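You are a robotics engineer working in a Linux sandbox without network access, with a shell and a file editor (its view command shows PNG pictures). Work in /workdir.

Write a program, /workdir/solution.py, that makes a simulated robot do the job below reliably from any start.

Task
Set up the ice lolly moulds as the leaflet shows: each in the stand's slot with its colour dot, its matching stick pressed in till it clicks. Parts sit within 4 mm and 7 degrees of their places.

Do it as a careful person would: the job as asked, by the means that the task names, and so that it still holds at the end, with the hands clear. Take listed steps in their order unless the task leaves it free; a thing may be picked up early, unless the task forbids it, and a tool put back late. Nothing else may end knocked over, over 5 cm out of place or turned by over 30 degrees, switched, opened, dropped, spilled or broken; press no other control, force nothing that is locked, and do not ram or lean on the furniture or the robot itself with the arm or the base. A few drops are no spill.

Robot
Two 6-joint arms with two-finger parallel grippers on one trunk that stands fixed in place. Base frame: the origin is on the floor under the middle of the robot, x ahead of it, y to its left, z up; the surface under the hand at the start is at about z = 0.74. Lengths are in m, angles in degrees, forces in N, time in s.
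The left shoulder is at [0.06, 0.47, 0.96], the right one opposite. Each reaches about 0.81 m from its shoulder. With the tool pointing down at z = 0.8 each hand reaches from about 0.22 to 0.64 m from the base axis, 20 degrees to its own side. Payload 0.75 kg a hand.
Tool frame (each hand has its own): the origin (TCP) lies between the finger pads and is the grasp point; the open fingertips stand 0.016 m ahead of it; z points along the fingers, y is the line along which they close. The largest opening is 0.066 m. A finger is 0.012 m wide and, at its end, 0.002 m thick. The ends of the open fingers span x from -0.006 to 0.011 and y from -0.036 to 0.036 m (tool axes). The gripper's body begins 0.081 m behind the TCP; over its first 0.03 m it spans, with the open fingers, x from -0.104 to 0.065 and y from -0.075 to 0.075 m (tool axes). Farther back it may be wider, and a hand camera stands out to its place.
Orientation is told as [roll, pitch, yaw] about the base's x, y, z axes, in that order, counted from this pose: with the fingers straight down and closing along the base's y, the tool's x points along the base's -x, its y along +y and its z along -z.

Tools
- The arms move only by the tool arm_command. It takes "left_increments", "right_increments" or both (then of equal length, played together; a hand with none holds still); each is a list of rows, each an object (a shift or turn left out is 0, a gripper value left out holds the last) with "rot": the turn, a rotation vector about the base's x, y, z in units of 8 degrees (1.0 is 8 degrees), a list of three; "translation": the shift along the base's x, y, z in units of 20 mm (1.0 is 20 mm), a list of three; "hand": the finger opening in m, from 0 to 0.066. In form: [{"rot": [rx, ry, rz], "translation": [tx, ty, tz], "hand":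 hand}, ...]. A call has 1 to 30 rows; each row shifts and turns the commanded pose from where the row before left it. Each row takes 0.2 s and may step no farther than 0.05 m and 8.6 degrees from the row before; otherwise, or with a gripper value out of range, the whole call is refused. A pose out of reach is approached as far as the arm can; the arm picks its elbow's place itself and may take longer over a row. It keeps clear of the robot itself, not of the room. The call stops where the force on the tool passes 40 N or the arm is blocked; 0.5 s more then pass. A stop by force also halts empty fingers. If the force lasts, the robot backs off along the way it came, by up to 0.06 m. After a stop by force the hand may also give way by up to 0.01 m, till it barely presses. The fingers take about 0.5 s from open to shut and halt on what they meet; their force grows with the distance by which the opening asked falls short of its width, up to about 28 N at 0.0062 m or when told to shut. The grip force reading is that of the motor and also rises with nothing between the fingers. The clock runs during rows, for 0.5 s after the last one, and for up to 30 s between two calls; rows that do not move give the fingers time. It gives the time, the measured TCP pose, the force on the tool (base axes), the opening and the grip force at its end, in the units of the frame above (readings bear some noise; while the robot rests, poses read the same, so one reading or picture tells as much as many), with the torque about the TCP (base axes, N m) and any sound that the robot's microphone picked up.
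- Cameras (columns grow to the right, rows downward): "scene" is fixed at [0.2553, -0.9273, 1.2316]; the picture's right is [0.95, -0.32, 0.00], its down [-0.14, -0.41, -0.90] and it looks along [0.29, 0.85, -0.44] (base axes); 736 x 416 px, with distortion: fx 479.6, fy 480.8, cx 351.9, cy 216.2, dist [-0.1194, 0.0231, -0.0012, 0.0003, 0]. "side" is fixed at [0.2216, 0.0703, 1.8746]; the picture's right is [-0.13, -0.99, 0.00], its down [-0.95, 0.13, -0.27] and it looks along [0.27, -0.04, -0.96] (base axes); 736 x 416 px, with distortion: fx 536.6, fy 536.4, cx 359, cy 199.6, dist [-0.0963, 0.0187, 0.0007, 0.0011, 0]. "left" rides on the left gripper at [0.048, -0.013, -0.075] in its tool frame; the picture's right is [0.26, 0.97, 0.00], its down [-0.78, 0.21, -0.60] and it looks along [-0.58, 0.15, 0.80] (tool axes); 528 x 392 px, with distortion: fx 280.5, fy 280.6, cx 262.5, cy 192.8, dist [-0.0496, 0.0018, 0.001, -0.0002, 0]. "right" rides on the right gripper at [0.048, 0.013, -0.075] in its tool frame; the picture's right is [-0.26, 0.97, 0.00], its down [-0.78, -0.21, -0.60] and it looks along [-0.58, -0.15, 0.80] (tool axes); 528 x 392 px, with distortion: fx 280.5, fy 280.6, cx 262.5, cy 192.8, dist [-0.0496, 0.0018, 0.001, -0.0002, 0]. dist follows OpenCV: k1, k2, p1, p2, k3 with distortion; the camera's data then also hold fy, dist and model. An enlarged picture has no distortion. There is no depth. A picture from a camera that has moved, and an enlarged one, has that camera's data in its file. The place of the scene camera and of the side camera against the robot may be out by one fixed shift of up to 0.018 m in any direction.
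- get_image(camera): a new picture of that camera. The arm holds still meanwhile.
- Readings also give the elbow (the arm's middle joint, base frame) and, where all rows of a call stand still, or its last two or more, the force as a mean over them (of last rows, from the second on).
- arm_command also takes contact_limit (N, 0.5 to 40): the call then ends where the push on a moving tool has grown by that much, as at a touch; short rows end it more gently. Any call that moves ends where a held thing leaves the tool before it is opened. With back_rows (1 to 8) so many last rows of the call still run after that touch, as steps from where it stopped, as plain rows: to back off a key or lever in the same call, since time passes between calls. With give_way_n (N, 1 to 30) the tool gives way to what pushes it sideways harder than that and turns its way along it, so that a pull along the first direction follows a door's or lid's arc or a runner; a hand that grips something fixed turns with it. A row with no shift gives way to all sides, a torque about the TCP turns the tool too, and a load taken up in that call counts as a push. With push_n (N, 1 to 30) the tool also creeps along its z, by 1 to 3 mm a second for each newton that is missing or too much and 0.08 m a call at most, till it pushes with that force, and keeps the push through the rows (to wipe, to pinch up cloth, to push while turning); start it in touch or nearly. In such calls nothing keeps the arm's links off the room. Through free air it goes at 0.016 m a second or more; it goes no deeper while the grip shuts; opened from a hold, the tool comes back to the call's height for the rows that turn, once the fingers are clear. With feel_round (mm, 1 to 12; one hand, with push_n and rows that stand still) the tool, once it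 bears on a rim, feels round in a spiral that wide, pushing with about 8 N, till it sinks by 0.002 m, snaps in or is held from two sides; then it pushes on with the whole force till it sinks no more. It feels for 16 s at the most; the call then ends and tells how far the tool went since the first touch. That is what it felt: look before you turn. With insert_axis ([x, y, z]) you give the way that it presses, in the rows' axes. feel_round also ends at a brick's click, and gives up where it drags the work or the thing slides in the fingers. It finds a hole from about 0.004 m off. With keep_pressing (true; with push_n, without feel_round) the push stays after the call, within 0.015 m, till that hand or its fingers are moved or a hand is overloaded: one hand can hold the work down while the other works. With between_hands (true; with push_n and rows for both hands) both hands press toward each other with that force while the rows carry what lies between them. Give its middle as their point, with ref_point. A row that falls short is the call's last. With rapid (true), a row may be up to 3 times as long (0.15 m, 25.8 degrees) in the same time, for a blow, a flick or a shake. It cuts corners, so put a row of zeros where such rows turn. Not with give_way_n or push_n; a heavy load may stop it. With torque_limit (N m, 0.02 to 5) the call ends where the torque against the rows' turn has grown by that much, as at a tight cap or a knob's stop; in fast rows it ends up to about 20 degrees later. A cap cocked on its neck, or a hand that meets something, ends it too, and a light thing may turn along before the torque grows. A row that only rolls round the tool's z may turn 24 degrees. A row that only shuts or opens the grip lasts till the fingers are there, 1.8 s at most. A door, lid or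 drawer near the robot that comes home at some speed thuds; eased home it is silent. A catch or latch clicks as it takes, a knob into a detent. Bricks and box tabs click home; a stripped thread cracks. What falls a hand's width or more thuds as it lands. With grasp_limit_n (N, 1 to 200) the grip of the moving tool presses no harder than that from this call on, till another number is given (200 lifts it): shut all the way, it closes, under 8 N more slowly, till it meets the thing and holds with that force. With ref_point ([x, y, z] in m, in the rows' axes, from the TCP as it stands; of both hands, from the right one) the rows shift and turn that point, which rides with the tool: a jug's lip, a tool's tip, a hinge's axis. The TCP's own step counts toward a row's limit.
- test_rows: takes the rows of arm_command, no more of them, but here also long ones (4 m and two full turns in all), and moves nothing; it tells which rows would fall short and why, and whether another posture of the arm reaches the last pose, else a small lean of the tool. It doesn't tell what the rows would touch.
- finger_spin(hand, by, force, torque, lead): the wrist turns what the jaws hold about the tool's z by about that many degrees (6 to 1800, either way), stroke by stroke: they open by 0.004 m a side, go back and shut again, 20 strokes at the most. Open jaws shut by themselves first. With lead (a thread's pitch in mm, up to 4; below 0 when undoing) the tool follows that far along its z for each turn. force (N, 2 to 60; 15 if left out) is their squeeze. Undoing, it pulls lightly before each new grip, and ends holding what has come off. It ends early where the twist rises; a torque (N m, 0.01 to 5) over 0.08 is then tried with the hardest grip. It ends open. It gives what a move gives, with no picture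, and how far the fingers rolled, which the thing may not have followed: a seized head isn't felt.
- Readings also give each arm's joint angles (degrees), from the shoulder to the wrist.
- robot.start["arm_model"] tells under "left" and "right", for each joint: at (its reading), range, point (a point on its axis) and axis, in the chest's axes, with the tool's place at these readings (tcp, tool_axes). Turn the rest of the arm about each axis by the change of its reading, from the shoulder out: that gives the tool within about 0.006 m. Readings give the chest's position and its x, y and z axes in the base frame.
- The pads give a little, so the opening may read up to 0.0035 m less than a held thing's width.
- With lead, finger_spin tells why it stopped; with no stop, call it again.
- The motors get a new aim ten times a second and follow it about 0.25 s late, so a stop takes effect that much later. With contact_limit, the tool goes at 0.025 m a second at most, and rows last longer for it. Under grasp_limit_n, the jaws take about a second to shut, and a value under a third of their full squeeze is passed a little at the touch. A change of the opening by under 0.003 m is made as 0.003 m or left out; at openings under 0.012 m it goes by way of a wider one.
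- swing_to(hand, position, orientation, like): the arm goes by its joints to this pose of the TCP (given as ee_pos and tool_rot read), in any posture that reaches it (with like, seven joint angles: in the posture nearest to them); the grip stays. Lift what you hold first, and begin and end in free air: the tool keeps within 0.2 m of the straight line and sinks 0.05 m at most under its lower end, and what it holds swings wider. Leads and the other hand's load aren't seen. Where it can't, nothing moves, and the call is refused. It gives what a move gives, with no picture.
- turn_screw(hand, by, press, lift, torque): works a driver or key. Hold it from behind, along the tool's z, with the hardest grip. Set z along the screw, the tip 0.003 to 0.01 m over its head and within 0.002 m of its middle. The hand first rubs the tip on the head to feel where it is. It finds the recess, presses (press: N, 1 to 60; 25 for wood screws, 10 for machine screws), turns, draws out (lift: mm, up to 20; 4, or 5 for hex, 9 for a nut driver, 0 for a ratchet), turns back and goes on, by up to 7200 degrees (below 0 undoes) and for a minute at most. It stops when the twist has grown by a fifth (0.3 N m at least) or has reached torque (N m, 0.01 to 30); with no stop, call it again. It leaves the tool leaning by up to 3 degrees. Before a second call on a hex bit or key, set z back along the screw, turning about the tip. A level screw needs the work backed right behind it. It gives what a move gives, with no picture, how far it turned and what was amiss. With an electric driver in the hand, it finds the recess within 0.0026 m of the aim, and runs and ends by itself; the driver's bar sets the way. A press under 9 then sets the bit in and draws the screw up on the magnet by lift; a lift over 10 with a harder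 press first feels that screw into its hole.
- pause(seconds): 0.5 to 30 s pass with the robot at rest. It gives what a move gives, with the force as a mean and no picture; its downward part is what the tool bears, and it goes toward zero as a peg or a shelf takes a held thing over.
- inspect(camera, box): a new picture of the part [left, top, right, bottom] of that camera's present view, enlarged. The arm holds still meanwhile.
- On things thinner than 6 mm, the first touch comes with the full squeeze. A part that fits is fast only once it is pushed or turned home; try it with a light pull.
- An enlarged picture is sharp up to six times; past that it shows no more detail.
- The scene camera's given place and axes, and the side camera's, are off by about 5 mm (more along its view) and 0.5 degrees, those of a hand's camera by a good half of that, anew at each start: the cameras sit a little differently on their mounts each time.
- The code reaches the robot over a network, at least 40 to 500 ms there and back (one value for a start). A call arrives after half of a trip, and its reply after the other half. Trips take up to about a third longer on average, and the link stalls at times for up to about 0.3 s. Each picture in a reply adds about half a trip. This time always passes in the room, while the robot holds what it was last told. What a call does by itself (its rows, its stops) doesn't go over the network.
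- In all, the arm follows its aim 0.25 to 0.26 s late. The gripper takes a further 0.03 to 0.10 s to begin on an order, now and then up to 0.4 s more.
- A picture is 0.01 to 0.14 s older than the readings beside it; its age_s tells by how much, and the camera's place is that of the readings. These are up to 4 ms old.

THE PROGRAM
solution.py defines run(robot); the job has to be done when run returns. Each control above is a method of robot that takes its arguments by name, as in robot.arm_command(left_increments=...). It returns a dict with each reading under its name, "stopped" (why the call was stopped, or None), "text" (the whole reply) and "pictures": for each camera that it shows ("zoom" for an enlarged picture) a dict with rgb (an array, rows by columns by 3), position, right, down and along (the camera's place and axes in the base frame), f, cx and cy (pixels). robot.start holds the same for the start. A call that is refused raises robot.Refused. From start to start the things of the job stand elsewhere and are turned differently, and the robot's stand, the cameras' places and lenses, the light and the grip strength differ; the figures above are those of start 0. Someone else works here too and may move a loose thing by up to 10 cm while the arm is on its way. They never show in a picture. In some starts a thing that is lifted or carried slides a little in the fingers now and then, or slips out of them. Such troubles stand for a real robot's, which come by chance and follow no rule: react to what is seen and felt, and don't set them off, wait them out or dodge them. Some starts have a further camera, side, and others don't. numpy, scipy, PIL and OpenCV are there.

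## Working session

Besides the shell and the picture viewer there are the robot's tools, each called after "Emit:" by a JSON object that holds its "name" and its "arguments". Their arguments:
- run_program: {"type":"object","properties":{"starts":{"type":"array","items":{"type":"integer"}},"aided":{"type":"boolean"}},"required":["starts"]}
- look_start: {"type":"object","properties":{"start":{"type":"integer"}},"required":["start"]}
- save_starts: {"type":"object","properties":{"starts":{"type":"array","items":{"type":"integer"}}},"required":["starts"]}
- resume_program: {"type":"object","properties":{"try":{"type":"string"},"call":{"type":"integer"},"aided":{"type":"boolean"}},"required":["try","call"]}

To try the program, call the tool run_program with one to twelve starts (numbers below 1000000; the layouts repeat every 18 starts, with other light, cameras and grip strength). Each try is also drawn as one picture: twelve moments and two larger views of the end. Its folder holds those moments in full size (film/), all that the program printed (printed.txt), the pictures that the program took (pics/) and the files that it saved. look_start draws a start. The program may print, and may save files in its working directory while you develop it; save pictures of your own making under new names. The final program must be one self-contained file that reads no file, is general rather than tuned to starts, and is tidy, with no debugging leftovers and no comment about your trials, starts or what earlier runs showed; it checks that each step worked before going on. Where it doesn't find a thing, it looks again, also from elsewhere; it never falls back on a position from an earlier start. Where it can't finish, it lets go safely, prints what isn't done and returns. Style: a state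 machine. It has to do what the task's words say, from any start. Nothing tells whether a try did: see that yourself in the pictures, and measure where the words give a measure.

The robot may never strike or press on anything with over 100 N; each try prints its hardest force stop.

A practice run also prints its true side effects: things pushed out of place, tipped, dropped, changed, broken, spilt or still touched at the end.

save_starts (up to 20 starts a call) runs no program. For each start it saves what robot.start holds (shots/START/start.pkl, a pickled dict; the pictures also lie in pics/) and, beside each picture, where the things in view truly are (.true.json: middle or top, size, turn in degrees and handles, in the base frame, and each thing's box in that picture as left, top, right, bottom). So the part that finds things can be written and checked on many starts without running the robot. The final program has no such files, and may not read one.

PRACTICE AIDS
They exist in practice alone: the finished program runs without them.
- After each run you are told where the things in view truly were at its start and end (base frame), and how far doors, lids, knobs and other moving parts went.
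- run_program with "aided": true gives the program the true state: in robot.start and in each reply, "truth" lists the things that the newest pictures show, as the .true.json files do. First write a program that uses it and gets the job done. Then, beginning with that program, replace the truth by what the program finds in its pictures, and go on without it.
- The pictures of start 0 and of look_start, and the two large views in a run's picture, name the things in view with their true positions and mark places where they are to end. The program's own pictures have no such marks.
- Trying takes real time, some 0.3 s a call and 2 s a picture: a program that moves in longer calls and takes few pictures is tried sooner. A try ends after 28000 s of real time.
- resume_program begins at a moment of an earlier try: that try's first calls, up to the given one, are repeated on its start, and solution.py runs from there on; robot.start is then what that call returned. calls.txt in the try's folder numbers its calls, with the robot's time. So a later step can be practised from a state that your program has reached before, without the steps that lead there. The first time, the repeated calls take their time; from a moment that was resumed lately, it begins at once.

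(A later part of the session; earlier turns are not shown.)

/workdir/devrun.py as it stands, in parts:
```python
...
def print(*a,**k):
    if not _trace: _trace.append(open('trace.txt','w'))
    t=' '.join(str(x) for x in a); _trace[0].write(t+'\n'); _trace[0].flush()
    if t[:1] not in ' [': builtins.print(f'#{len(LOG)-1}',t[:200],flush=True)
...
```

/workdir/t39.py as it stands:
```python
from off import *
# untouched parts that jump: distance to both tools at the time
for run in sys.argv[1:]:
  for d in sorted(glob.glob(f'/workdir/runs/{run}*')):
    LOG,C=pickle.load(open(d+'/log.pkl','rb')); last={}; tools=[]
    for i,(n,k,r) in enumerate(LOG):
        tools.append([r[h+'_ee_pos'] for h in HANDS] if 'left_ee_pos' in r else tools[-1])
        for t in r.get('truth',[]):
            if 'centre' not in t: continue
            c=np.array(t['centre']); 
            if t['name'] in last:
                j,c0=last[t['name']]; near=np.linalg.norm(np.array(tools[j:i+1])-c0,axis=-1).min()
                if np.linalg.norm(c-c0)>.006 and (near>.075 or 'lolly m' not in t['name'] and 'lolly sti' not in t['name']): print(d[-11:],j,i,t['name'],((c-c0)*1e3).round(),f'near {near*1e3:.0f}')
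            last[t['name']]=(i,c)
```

View /workdir/runs/036_start207/film.png

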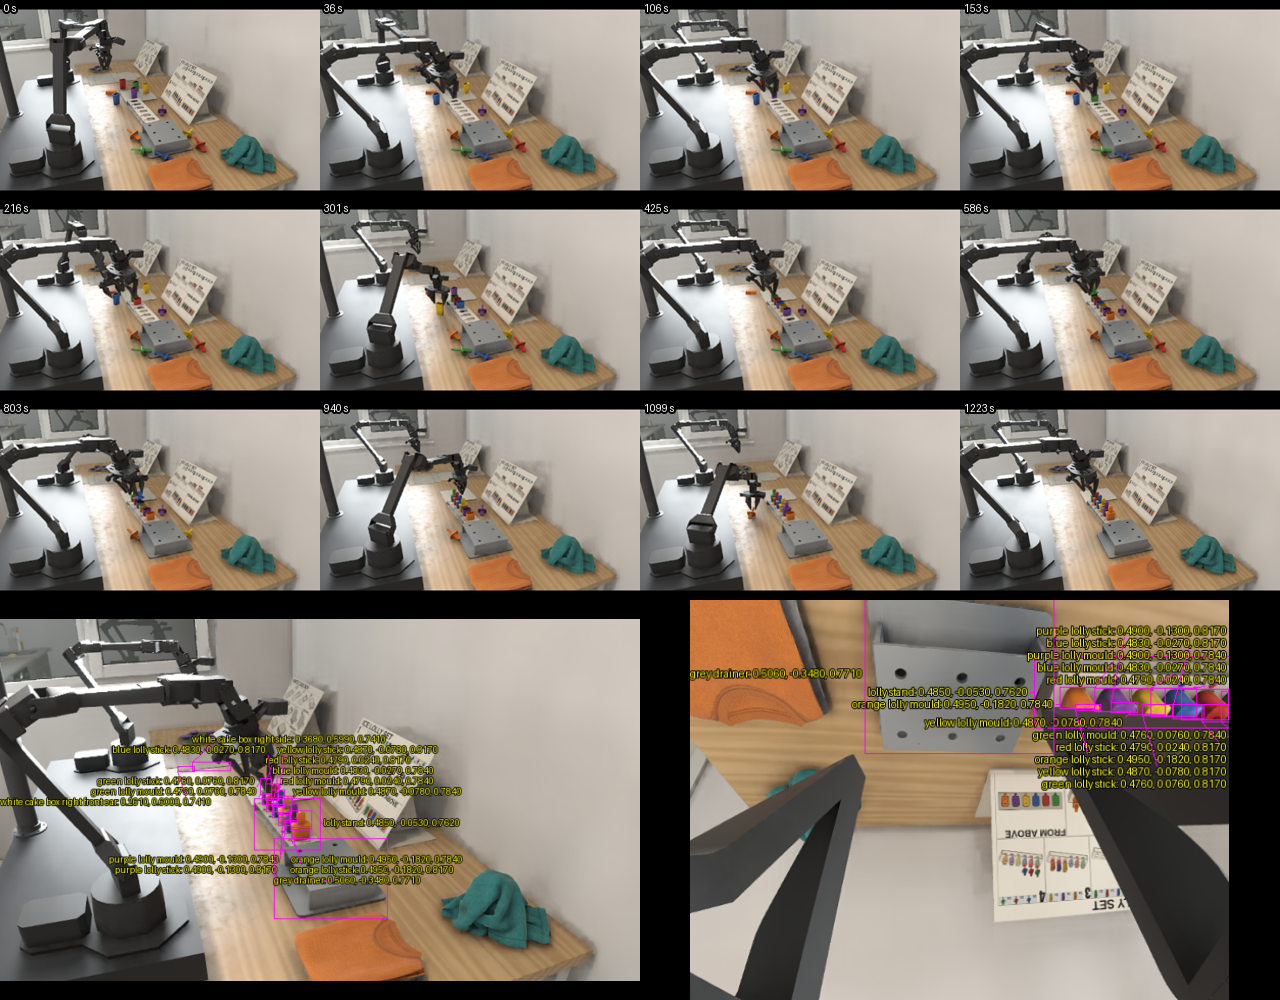

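```bash
cd /workdir; ls runs/036_start207/film; cat > ends.py <<'E'
import sys,glob,cv2,numpy as np
# first film frame | last film frame | difference, for each run given
rows=[]
for d in sorted(sum((glob.glob(f'/workdir/runs/{a}*') for a in sys.argv[1:]),[])):
    f=sorted(x for x in glob.glob(d+'/film/*.png') if 'end' not in x.split('/')[-1])
    a,b=cv2.imread(f[0]),cv2.imread(f[-1])
    diff=cv2.convertScaleAbs(cv2.absdiff(cv2.GaussianBlur(a,(0,0),1),cv2.GaussianBlur(b,(0,0),1)),alpha=3)
    row=np.hstack([x[60:,180:] for x in (a,b,diff)]); cv2.putText(row,d.split('/')[-1],(5,20),0,.6,(0,0,255),2); rows.append(row)
im=np.vstack(rows); cv2.imwrite('/workdir/pics/ends.png',im); print(im.shape,f)
E
python ends.py 036_start207 036_start206 036_start204
```

```text
00_0s.png
01_36s.png
02_106s.png
03_153s.png
04_216s.png
05_301s.png
06_425s.png
07_586s.png
08_803s.png
09_940s.png
10_1099s.png
11_1223s.png
(1020, 1380, 3) ['/workdir/runs/036_start207/film/00_0s.png', '/workdir/runs/036_start207/film/01_36s.png', '/workdir/runs/036_start207/film/02_106s.png', '/workdir/runs/036_start207/film/03_153s.png', '/workdir/runs/036_start207/film/04_216s.png', '/workdir/runs/036_start207/film/05_301s.png', '/workdir/runs/036_start207/film/06_425s.png', '/workdir/runs/036_start207/film/07_586s.png', '/workdir/runs/036_start207/film/08_803s.png', '/workdir/runs/036_start207/film/09_940s.png', '/workdir/runs/036_start207/film/10_1099s.png', '/workdir/runs/036_start207/film/11_1223s.png']
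```

View /workdir/pics/ends.png

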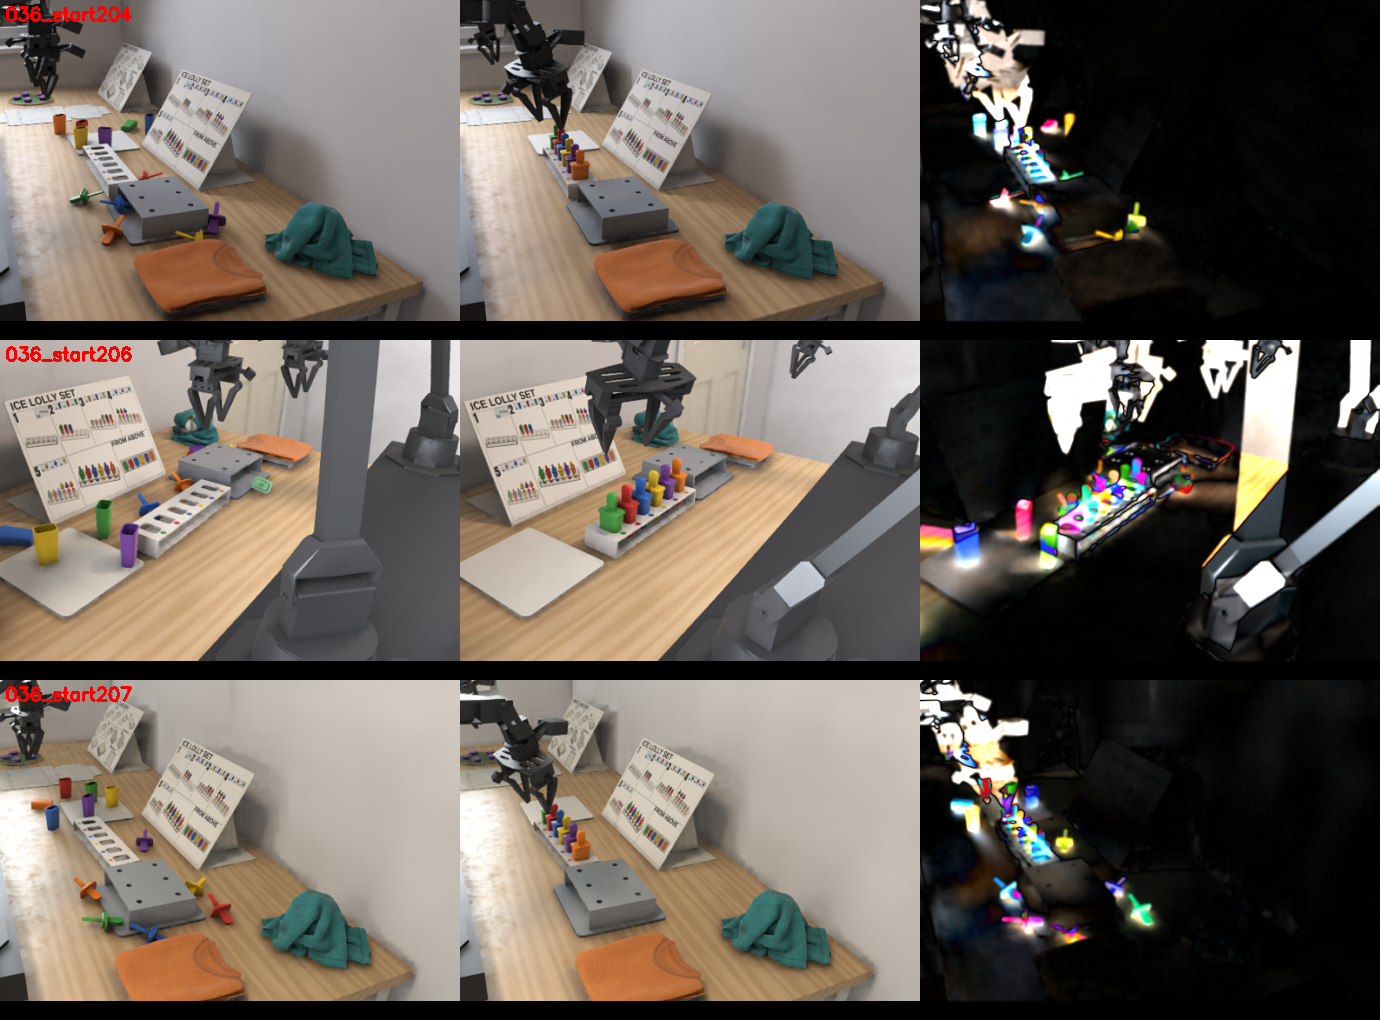

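```bash
cd /workdir; for r in 207 204 201 205; do echo == $r; grep -n "pause" runs/036_start$r/calls.txt; done; n=$(grep -n pause runs/036_start207/calls.txt | head -1 | cut -d: -f1); sed -n "$((n-28)),$((n+32))p" runs/036_start207/calls.txt | tr '\n' ';'; ls runs/036_start207/pics | sed -n '1,6p'; cat devrun.py; cat mont.py
```

```text
== 207
354:354 694.1 s pause
== 204
399:399 676.1 s pause
== 201
259:259 473.1 s pause
== 205
204:204 361.3 s pause
326 643.1 s arm_command;327 644.6 s arm_command;328 646.2 s arm_command;329 647.8 s arm_command;330 649.5 s arm_command;331 651.1 s arm_command;332 652.8 s arm_command;333 654.3 s arm_command;334 655.7 s arm_command;335 658.2 s arm_command;336 658.5 s get_image;337 663.5 s arm_command;338 669.0 s arm_command;339 669.4 s get_image;340 672.8 s arm_command;341 673.2 s get_image;342 674.8 s arm_command;343 676.9 s arm_command;344 678.6 s arm_command;345 680.3 s arm_command;346 682.2 s arm_command;347 683.6 s arm_command;348 685.0 s arm_command;349 686.5 s arm_command;350 687.9 s arm_command;351 689.3 s arm_command;352 690.8 s arm_command;353 692.2 s arm_command;354 694.1 s pause;355 695.5 s arm_command;356 698.2 s arm_command;357 698.5 s get_image;358 703.8 s arm_command;359 704.2 s get_image;360 706.8 s arm_command;361 707.1 s get_image;362 708.8 s arm_command;363 710.8 s arm_command;364 712.5 s arm_command;365 714.2 s arm_command;366 716.0 s arm_command;367 717.5 s arm_command;368 719.2 s arm_command;369 720.4 s arm_command;370 722.3 s arm_command;371 724.7 s arm_command;372 727.0 s arm_command;373 727.3 s get_image;374 733.5 s arm_command;375 737.3 s arm_command;376 737.6 s get_image;377 740.1 s arm_command;378 740.5 s get_image;379 742.4 s arm_command;380 744.0 s arm_command;381 745.6 s arm_command;382 747.2 s arm_command;383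 749.1 s arm_command;384 754.1 s arm_command;385 754.4 s get_image;386 761.7 s arm_command;000_left.json
000_left.png
000_right.json
000_right.png
000_scene.json
000_scene.png
import pickle,time,os,traceback
np.set_printoptions(suppress=True,precision=1,linewidth=200)
LOG=[]; TRUTH={}; CASES=[]
import builtins
_trace=[]
def print(*a,**k):
    if not _trace: _trace.append(open('trace.txt','w'))
    t=' '.join(str(x) for x in a); _trace[0].write(t+'\n'); _trace[0].flush()
    if t[:1] not in ' [': builtins.print(f'#{len(LOG)-1}',t[:200],flush=True)
class Rec:
    def __init__(s,robot): s.r=robot; s.start=robot.start; s.Refused=robot.Refused; s.note('start',{},robot.start)
    def note(s,n,k,r):
        LOG.append((n,k,r))
        for t in r.get('truth',[]): TRUTH[t['name']]=t
        if r.get('heard') or r.get('stopped'): print('     !',len(LOG)-1,r.get('heard'),str(r.get('stopped'))[:150])
    def __getattr__(s,n):
        f=getattr(s.r,n)
        def g(**k):
            r=f(**k); s.note(n,k,r); return r
        return g
def true_of(part):
    t=TRUTH.get(f'{part.colour} lolly {part.kind}')
    return '' if not t else f"true {(np.array(t['centre'])*1e3).round().astype(int).tolist()} {t['tilt']:.0f} {t['yaw']:.0f}"
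def est(T): return 'None' if T is None else f"{(T[:3,3]*1e3).round().astype(int).tolist()} {np.arccos(np.clip(T[2,2],-1,1))/DEG:.0f} {heading(T[:,0]):.0f}"
FITS=[]
_best_fit=best_fit
def best_fit(*a,**k):
    f=_best_fit(*a,**k); FITS.append(f); return f
_stand_fit=stand_fit
def stand_fit(*a,**k):
    f=_stand_fit(*a,**k); FITS.append(f); return f
def traced(name):
    f=getattr(Scout,name)
    def g(self,shot,*a,**k):
        FITS.clear(); x=a[0] if a and name!='stand_seen' else None
        get=lambda: self.world.stand if x is None else (x.in_hand if isinstance(x,Arm) else x.T)
        before=get(); part=x.held if isinstance(x,Arm) else x; w=self.world
        case=dict(name=name,call=len(LOG)-1,cam=shot.T.copy(),gains=shot.arm.gains,blind=np.packbits(shot.blind),stand=w.stand,drainer=w.drainer,order=w.order,tool=shot.arm.T,opening=shot.arm.opening,hand=shot.arm.hand,
                  held=shot.arm.held and (shot.arm.held.kind,shot.arm.T@shot.arm.in_hand))
        if part: case.update(kind=part.kind,colour=part.colour,T=x.T@x.in_hand if isinstance(x,Arm) else x.T,holder=x.T if isinstance(x,Arm) else None,goal=w.goal(part),partner=w.partner(part).T if w.partner(part).seated else None,truth=TRUTH.get(f'{part.colour} lolly {part.kind}'))
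        case['picture']=next((r['pictures'][shot.arm.hand] for n,k2,r in LOG[::-1] if n=='get_image' and shot.arm.hand in r['pictures'] and np.allclose(joints_near(shot.arm.hand,camera_pose(r['pictures'][shot.arm.hand])@inverse(shot.arm.given_mount),shot.q),shot.q,atol=.05)),None); case['true_stand']=TRUTH.get('lolly stand'); CASES.append(case)
        ok=f(self,shot,*a,**k); case['ok']=ok; fit=FITS[0]
        if name=='seen_in_slot': before=self.world.goal(x)
        print(f"     {name} #{len(LOG)-1} {'ok' if ok else 'NO'} s{fit.score:.2f} n{fit.support} L{fit.length:.0f} fits{len(FITS)}",difference(like(get(),before),before) if ok else '',
              [round(float(g.gain/max(fit.gain,1)),2) for g in FITS[1:2]] if name=='recognised' else '')
        return ok
    setattr(Scout,name,g)
for n in ('stand_seen','recognised','still_there','seen_in_hand','seen_in_slot'): traced(n)
_study=Scout.study
def study(self,part,place):
    ok=_study(self,part,place); print('     study',part,(place*1e3).round(),ok,est(part.T),true_of(part),'#',len(LOG)-1); return ok
Scout.study=study
def rel(arm):
    p=arm.held; t=TRUTH.get(f'{p.colour} lolly {p.kind}'); st=TRUTH.get('lolly stand')
    if not t or not st: return ''
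    if p.kind=='stick': m=TRUTH[f'{p.colour} lolly mould']; g=np.array(m['centre'])+[0,0,.0325]; mt=m['tilt']
    else: g=apply(pose(about(2,st['yaw']),np.array(st['centre'])+[0,0,.022]),np.array([[SLOT_PLACES[JOB.world.order.index(p.colour)],0,0]]))[0]; mt=0
    return f"true rel {(np.array(t['centre'])-g)*1e3} tilt {t['tilt']:.0f}/{mt:.0f} est rel {difference(arm.T@arm.in_hand,JOB.target)[:3]} F{arm.reply[arm.hand+'_contact_force']}"
_follow=Arm.follow
def follow(self,legs,*a,**k):
    _follow(self,legs,*a,**k); who=[f.name for f in traceback.extract_stack()[-5:-1]]
    if self.held and {'insert','press','lower'}&set(who): print('       ',len(LOG)-1,who[-2],rel(self))
Arm.follow=follow
_glide=Arm.glide
def glide(self,*poses,**k):
    _glide(self,*poses,**k); e=difference(self.T,poses[-1])
    if np.linalg.norm(e[:3])>5: print('        missed',len(LOG)-1,traceback.extract_stack()[-2].name,e)
Arm.glide=glide
class Pick(pickle.Pickler):
    def persistent_id(s,o): return 'robot' if isinstance(o,Rec) else (o.__name__ if isinstance(o,type) and o.__module__==Rec.__module__ else None)
def dev_run(robot):
    global JOB
    R=Rec(robot); t0=time.time(); base=0
    if 'scene' in robot.start['pictures'] and robot.start.get('t',9)<1: job=Job(R); state=job.survey
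    else:
        path=open('/workdir/resume.txt').read().strip()
        class Un(pickle.Unpickler):
            def persistent_load(s,p): return R if p=='robot' else globals()[p]
        job,name,base=Un(open(path,'rb')).load(); [p.__dict__.setdefault('leads',[]) for p in job.world.parts.values()]; job.planner=Planner(job.world,job.arms); state=getattr(job,name); LOG[:0]=[('old',{},{})]*base
    JOB=job
    try:
        while state:
            name=state.__name__; p=job.part; a=job.arm
            if name in ('choose','check') and job.planner:
                try:
                    P,job.planner=job.planner,None; o,job.outlook=job.outlook,None
                    Pick(open(f'state_{len(LOG)-1}.pkl','wb')).dump((job,name,len(LOG)-1))
                except Exception as e: print('nopickle',e)
                job.planner,job.outlook=P,o
            s=f'[{len(LOG)-1} {time.time()-t0:.0f}s] {name}'
            if name in ('approach','grasp'):
                r=job.reach; s+=f" {p} {r.arm.hand} {r.grasp.feature} c{r.cost:.1f} g{r.grasp.cost:.1f} w{r.grasp.width/MM:.0f} l{lean_of(r.grasp.T):.0f} wl{lean_of(r.T):.0f} gap{clearance(placed(r.T,hand_balls(r.arm.hand,r.opening)),job.world.boxes(p),0)/MM:.0f} {est(p.T)} {true_of(p)}"
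            elif a and a.held: s+=f" {a.hand} o{a.opening/MM:.1f} l{lean_of(inverse(a.in_hand)):.0f} F{a.reply[a.hand+'_contact_force']} {est(a.T@a.in_hand)} {true_of(a.held)}"
            elif name=='choose' and p: s+=f' after {p} {est(p.T)} {true_of(p)}'
            print(s,flush=True)
            try: state=state()
            except (Setback,R.Refused) as trouble: state=job.after(trouble,state)
            if name=='survey' and job.planner: print('   errands',[str(p) for p in job.errands],'stand',est(job.world.stand),'drainer',est(job.world.drainer))
            if time.time()-t0>LIMIT or len(LOG)>1500: print('dev time limit'); break
    except Exception: print(' ',traceback.format_exc()); print('CRASH',traceback.format_exc()[-150:])
    finally:
        st=TRUTH.get('lolly stand')
        if st and job.world.order:
            out=[]
            for p in job.world.parts.values():
                t=TRUTH.get(f'{p.colour} lolly {p.kind}')
                g=apply(pose(about(2,st['yaw']),np.array(st['centre'])+[0,0,.022+(.0325 if p.kind=='stick' else 0)]),np.array([[SLOT_PLACES[job.world.order.index(p.colour)],0,0]]))[0]
                out.append(f"{p.colour[0]}{p.kind[0]} "+(f"{np.linalg.norm(t['centre']-g)*1e3:.0f}/{t['tilt']:.0f}" if t else '?'))
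            print('END',f'{time.time()-t0:.0f}s',' '.join(out))
        pickle.dump((LOG,CASES),open('log.pkl','wb'))
import sys
LIMIT=12000
run=dev_run
import pickle,sys,numpy as np
from PIL import Image
def load(s): return pickle.load(open(f'shots/{s}/start.pkl','rb'))
for cam in ('side','scene'):
  for k in range(3):
    ims=[load(s)['pictures'][cam]['rgb'] for s in range(6*k,6*k+6)]
    M=np.vstack([np.hstack(ims[i:i+2]) for i in (0,2,4)])
    Image.fromarray(M).save(f'pics/m_{cam}_{k}.png')
for s in range(18):
    p=load(s)['pictures']
    print(s,[(c,p[c]['position'].round(2).tolist(),p[c]['f'],p[c]['rgb'].shape[:2]) for c in ('scene','side')], p['left']['f'])
```

```bash
cd /workdir; ls runs/036_start207/pics | grep png | tr '\n' ' ' | cut -c1-400; python - <<'E'
import glob,cv2,numpy as np
def pics(run,calls):
    L=[l.split() for l in open(f'/workdir/runs/{run}/calls.txt')]
    idx=[int(l[0]) for l in L if l[-1]=='get_image']
    F=sorted(f for f in glob.glob(f'/workdir/runs/{run}/pics/*.png') if not f.split('/')[-1].startswith('000'))
    print(len(idx),len(F))
    out=[]
    for c in calls:
        k=min(range(len(idx)),key=lambda i:abs(idx[i]-c)); im=cv2.imread(F[k]); cv2.putText(im,f'{idx[k]} '+F[k].split('/')[-1],(5,20),0,.6,(0,0,255),2); out.append(im)
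    return out
a=pics('036_start207',[336,339,341,357,359,361])
cv2.imwrite('/workdir/pics/x.png',np.vstack([np.hstack(a[:3]),np.hstack(a[3:])]))
E
```

```text
000_left.png 000_right.png 000_scene.png 000_side.png 006_left.png 009_left.png 011_left.png 014_left.png 016_left.png 019_left.png 021_left.png 024_left.png 026_left.png 029_left.png 033_right.png 035_right.png 038_right.png 040_right.png 043_right.png 045_right.png 048_right.png 050_right.png 053_right.png 055_right.png 059_left.png 062_left.png 070_left.png 073_left.png 075_left.png 088_left.pn
149 149
```

View /workdir/pics/x.png

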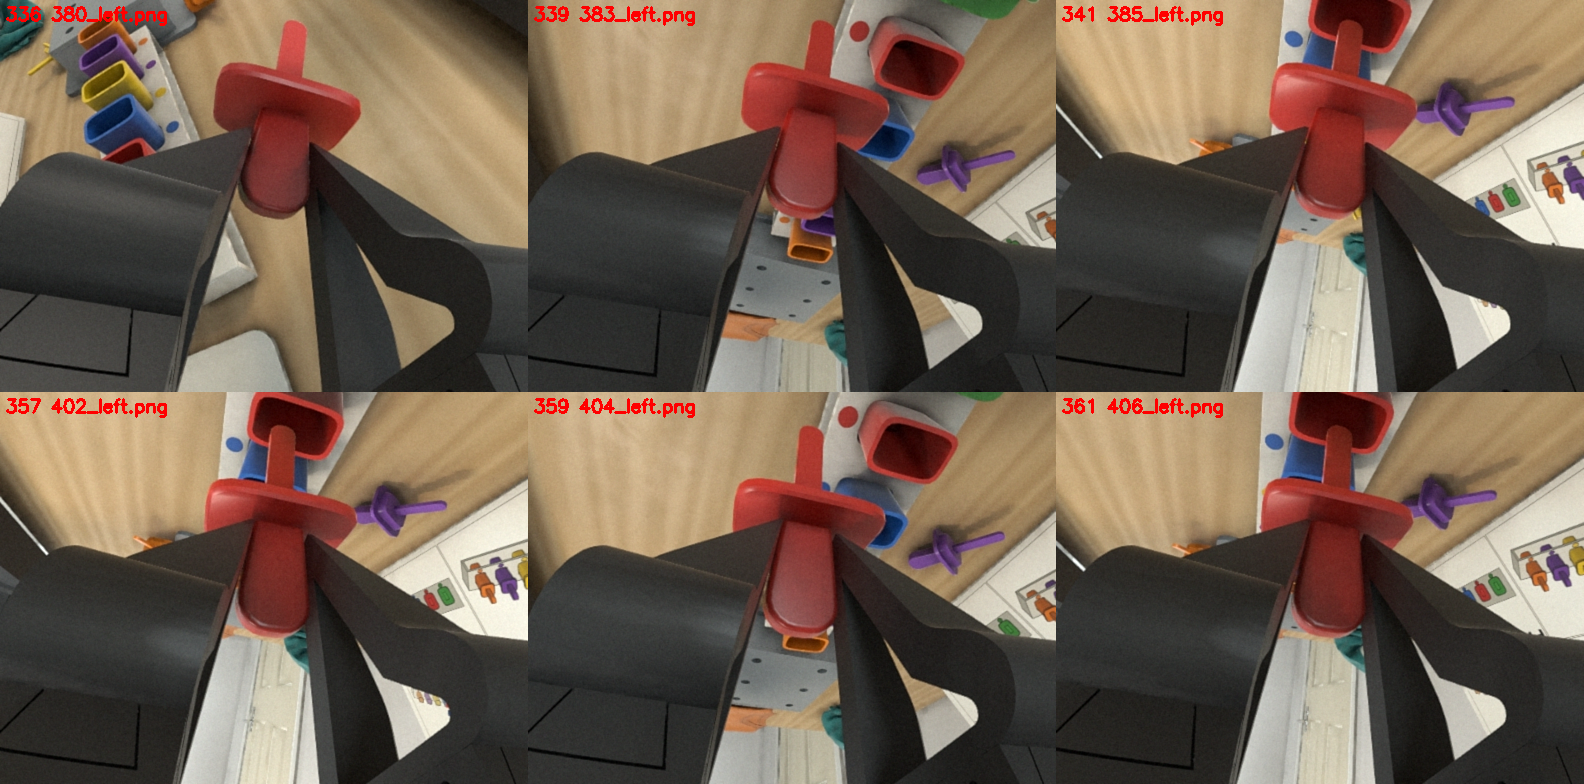

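```bash
cd /workdir; cat > pc.py <<'E'
import glob,cv2,sys,numpy as np
run=sys.argv[1]; lo,hi=int(sys.argv[2]),int(sys.argv[3])
L=[l.split() for l in open(f'/workdir/runs/{run}/calls.txt')]
idx=[int(l[0]) for l in L if l[-1]=='get_image']
F=sorted(f for f in glob.glob(f'/workdir/runs/{run}/pics/*.png') if not f.split('/')[-1].startswith('000'))
out=[]
for k,c in enumerate(idx):
    if lo<=c<=hi:
        im=cv2.resize(cv2.imread(F[k]),(396,294),interpolation=cv2.INTER_AREA); cv2.putText(im,f'{c} '+F[k].split('_')[-1],(5,20),0,.6,(0,0,255),2); out.append(im)
while len(out)%4: out.append(out[0]*0)
cv2.imwrite('/workdir/pics/x.png',np.vstack([np.hstack(out[i:i+4]) for i in range(0,len(out),4)])); print(len(out))
E
python pc.py 036_start204 380 425; sed -n 380,410p runs/036_start204/calls.txt | tr '\n' ';'
```

```text
16
380 642.8 s arm_command;381 644.0 s arm_command;382 646.3 s arm_command;383 647.6 s arm_command;384 647.7 s get_image;385 652.9 s arm_command;386 656.1 s arm_command;387 656.2 s get_image;388 658.0 s arm_command;389 658.1 s get_image;390 659.7 s arm_command;391 661.1 s arm_command;392 662.5 s arm_command;393 663.9 s arm_command;394 665.1 s arm_command;395 666.8 s arm_command;396 670.1 s arm_command;397 670.3 s get_image;398 674.5 s arm_command;399 676.1 s pause;400 677.0 s swing_to;401 680.0 s arm_command;402 684.2 s arm_command;403 684.4 s get_image;404 687.0 s arm_command;405 687.2 s get_image;406 689.0 s arm_command;407 689.1 s get_image;408 691.3 s arm_command;409 691.4 s get_image;410 693.5 s arm_command;
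```

View /workdir/pics/x.png

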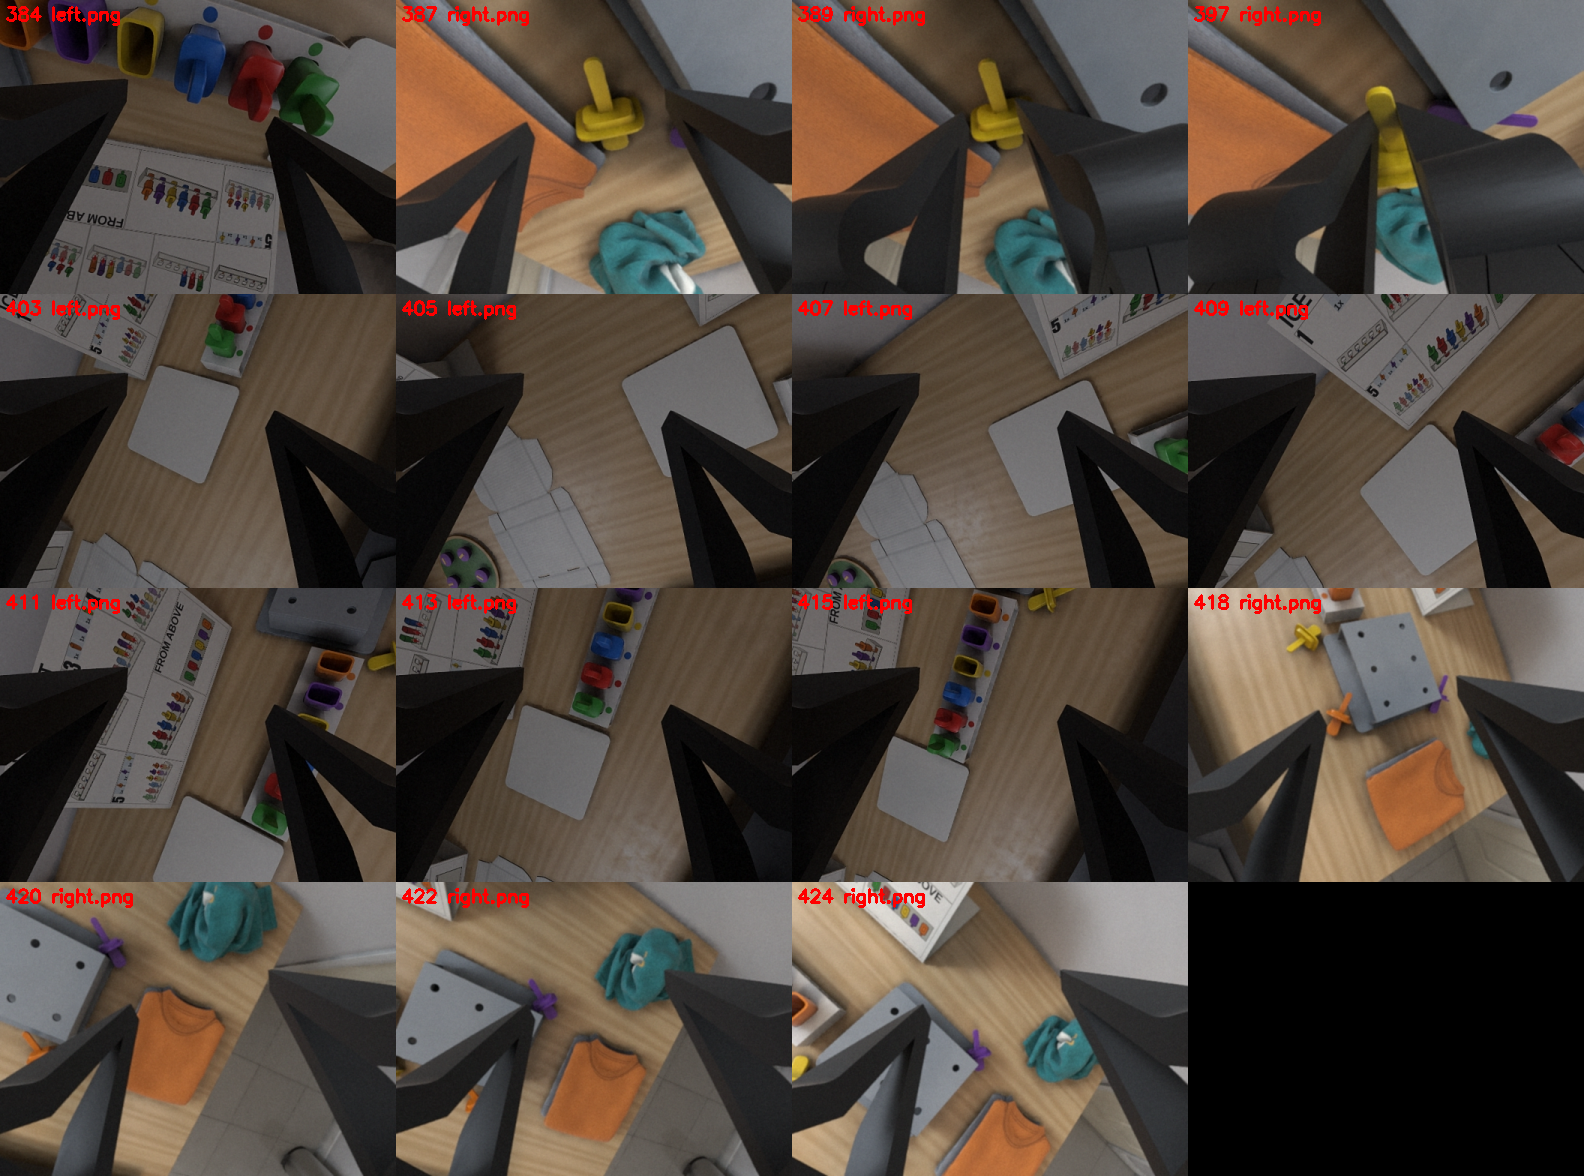

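```bash
cd /workdir; python pc.py 036_start201 250 290; cp pics/x.png pics/x1.png; python pc.py 036_start205 196 236; cp pics/x.png pics/x2.png; python t39.py 035 | head -40
```

```text
16
16
035_start69 421 422 lolly stand [ -6. -27.   0.] near 181
035_start69 421 422 red lolly mould [ -9. -27.   0.] near 153
035_start69 421 422 orange lolly mould [ -1. -27.   0.] near 206
035_start69 421 422 yellow lolly mould [ -5. -26.   0.] near 177
035_start69 421 422 green lolly mould [-12. -27.   2.] near 162
035_start69 421 422 blue lolly mould [ -8. -26.   0.] near 159
035_start69 421 422 purple lolly mould [ -3. -27.   0.] near 194
035_start69 421 422 red lolly stick [ -9. -27.   0.] near 136
035_start69 421 422 green lolly stick [-12. -35.   1.] near 146
035_start69 423 424 lolly stand [ -1. -11.   0.] near 181
035_start69 423 424 red lolly mould [ -1. -11.   0.] near 159
035_start69 423 424 orange lolly mould [  0. -11.   1.] near 216
035_start69 423 424 yellow lolly mould [ -1. -11.   0.] near 180
035_start69 423 424 green lolly mould [ -1. -11.   0.] near 167
035_start69 423 424 blue lolly mould [ -1. -11.   0.] near 161
035_start69 423 424 purple lolly mould [ -1. -11.   1.] near 196
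035_start69 423 424 red lolly stick [ -1. -11.   0.] near 143
035_start69 423 424 yellow lolly stick [-1. -7.  0.] near 399
035_start69 423 424 green lolly stick [ -1. -11.   0.] near 151
035_start69 423 424 purple lolly stick [ 2. -6.  2.] near 468
035_start69 423 424 grey drainer [ 1. -7.  0.] near 357
035_start75 253 254 purple lolly mould [-50. -53.   0.] near 93
035_start75 254 255 purple lolly mould [-14. -16.   0.] near 95
035_start75 360 361 red lolly stick [  1. -32.   0.] near 143
035_start75 360 361 green lolly stick [ 9. -9.  0.] near 265
035_start75 360 361 blue lolly stick [  9. -30.   0.] near 198
035_start75 360 361 purple lolly stick [  4. -53. -28.] near 286
035_start75 360 361 grey drainer [  7. -21.   0.] near 193
035_start75 323 364 folded orange t-shirt [-1. -6.  0.] near 347
035_start77 429 430 grey drainer [-6. -1.  0.] near 83
```

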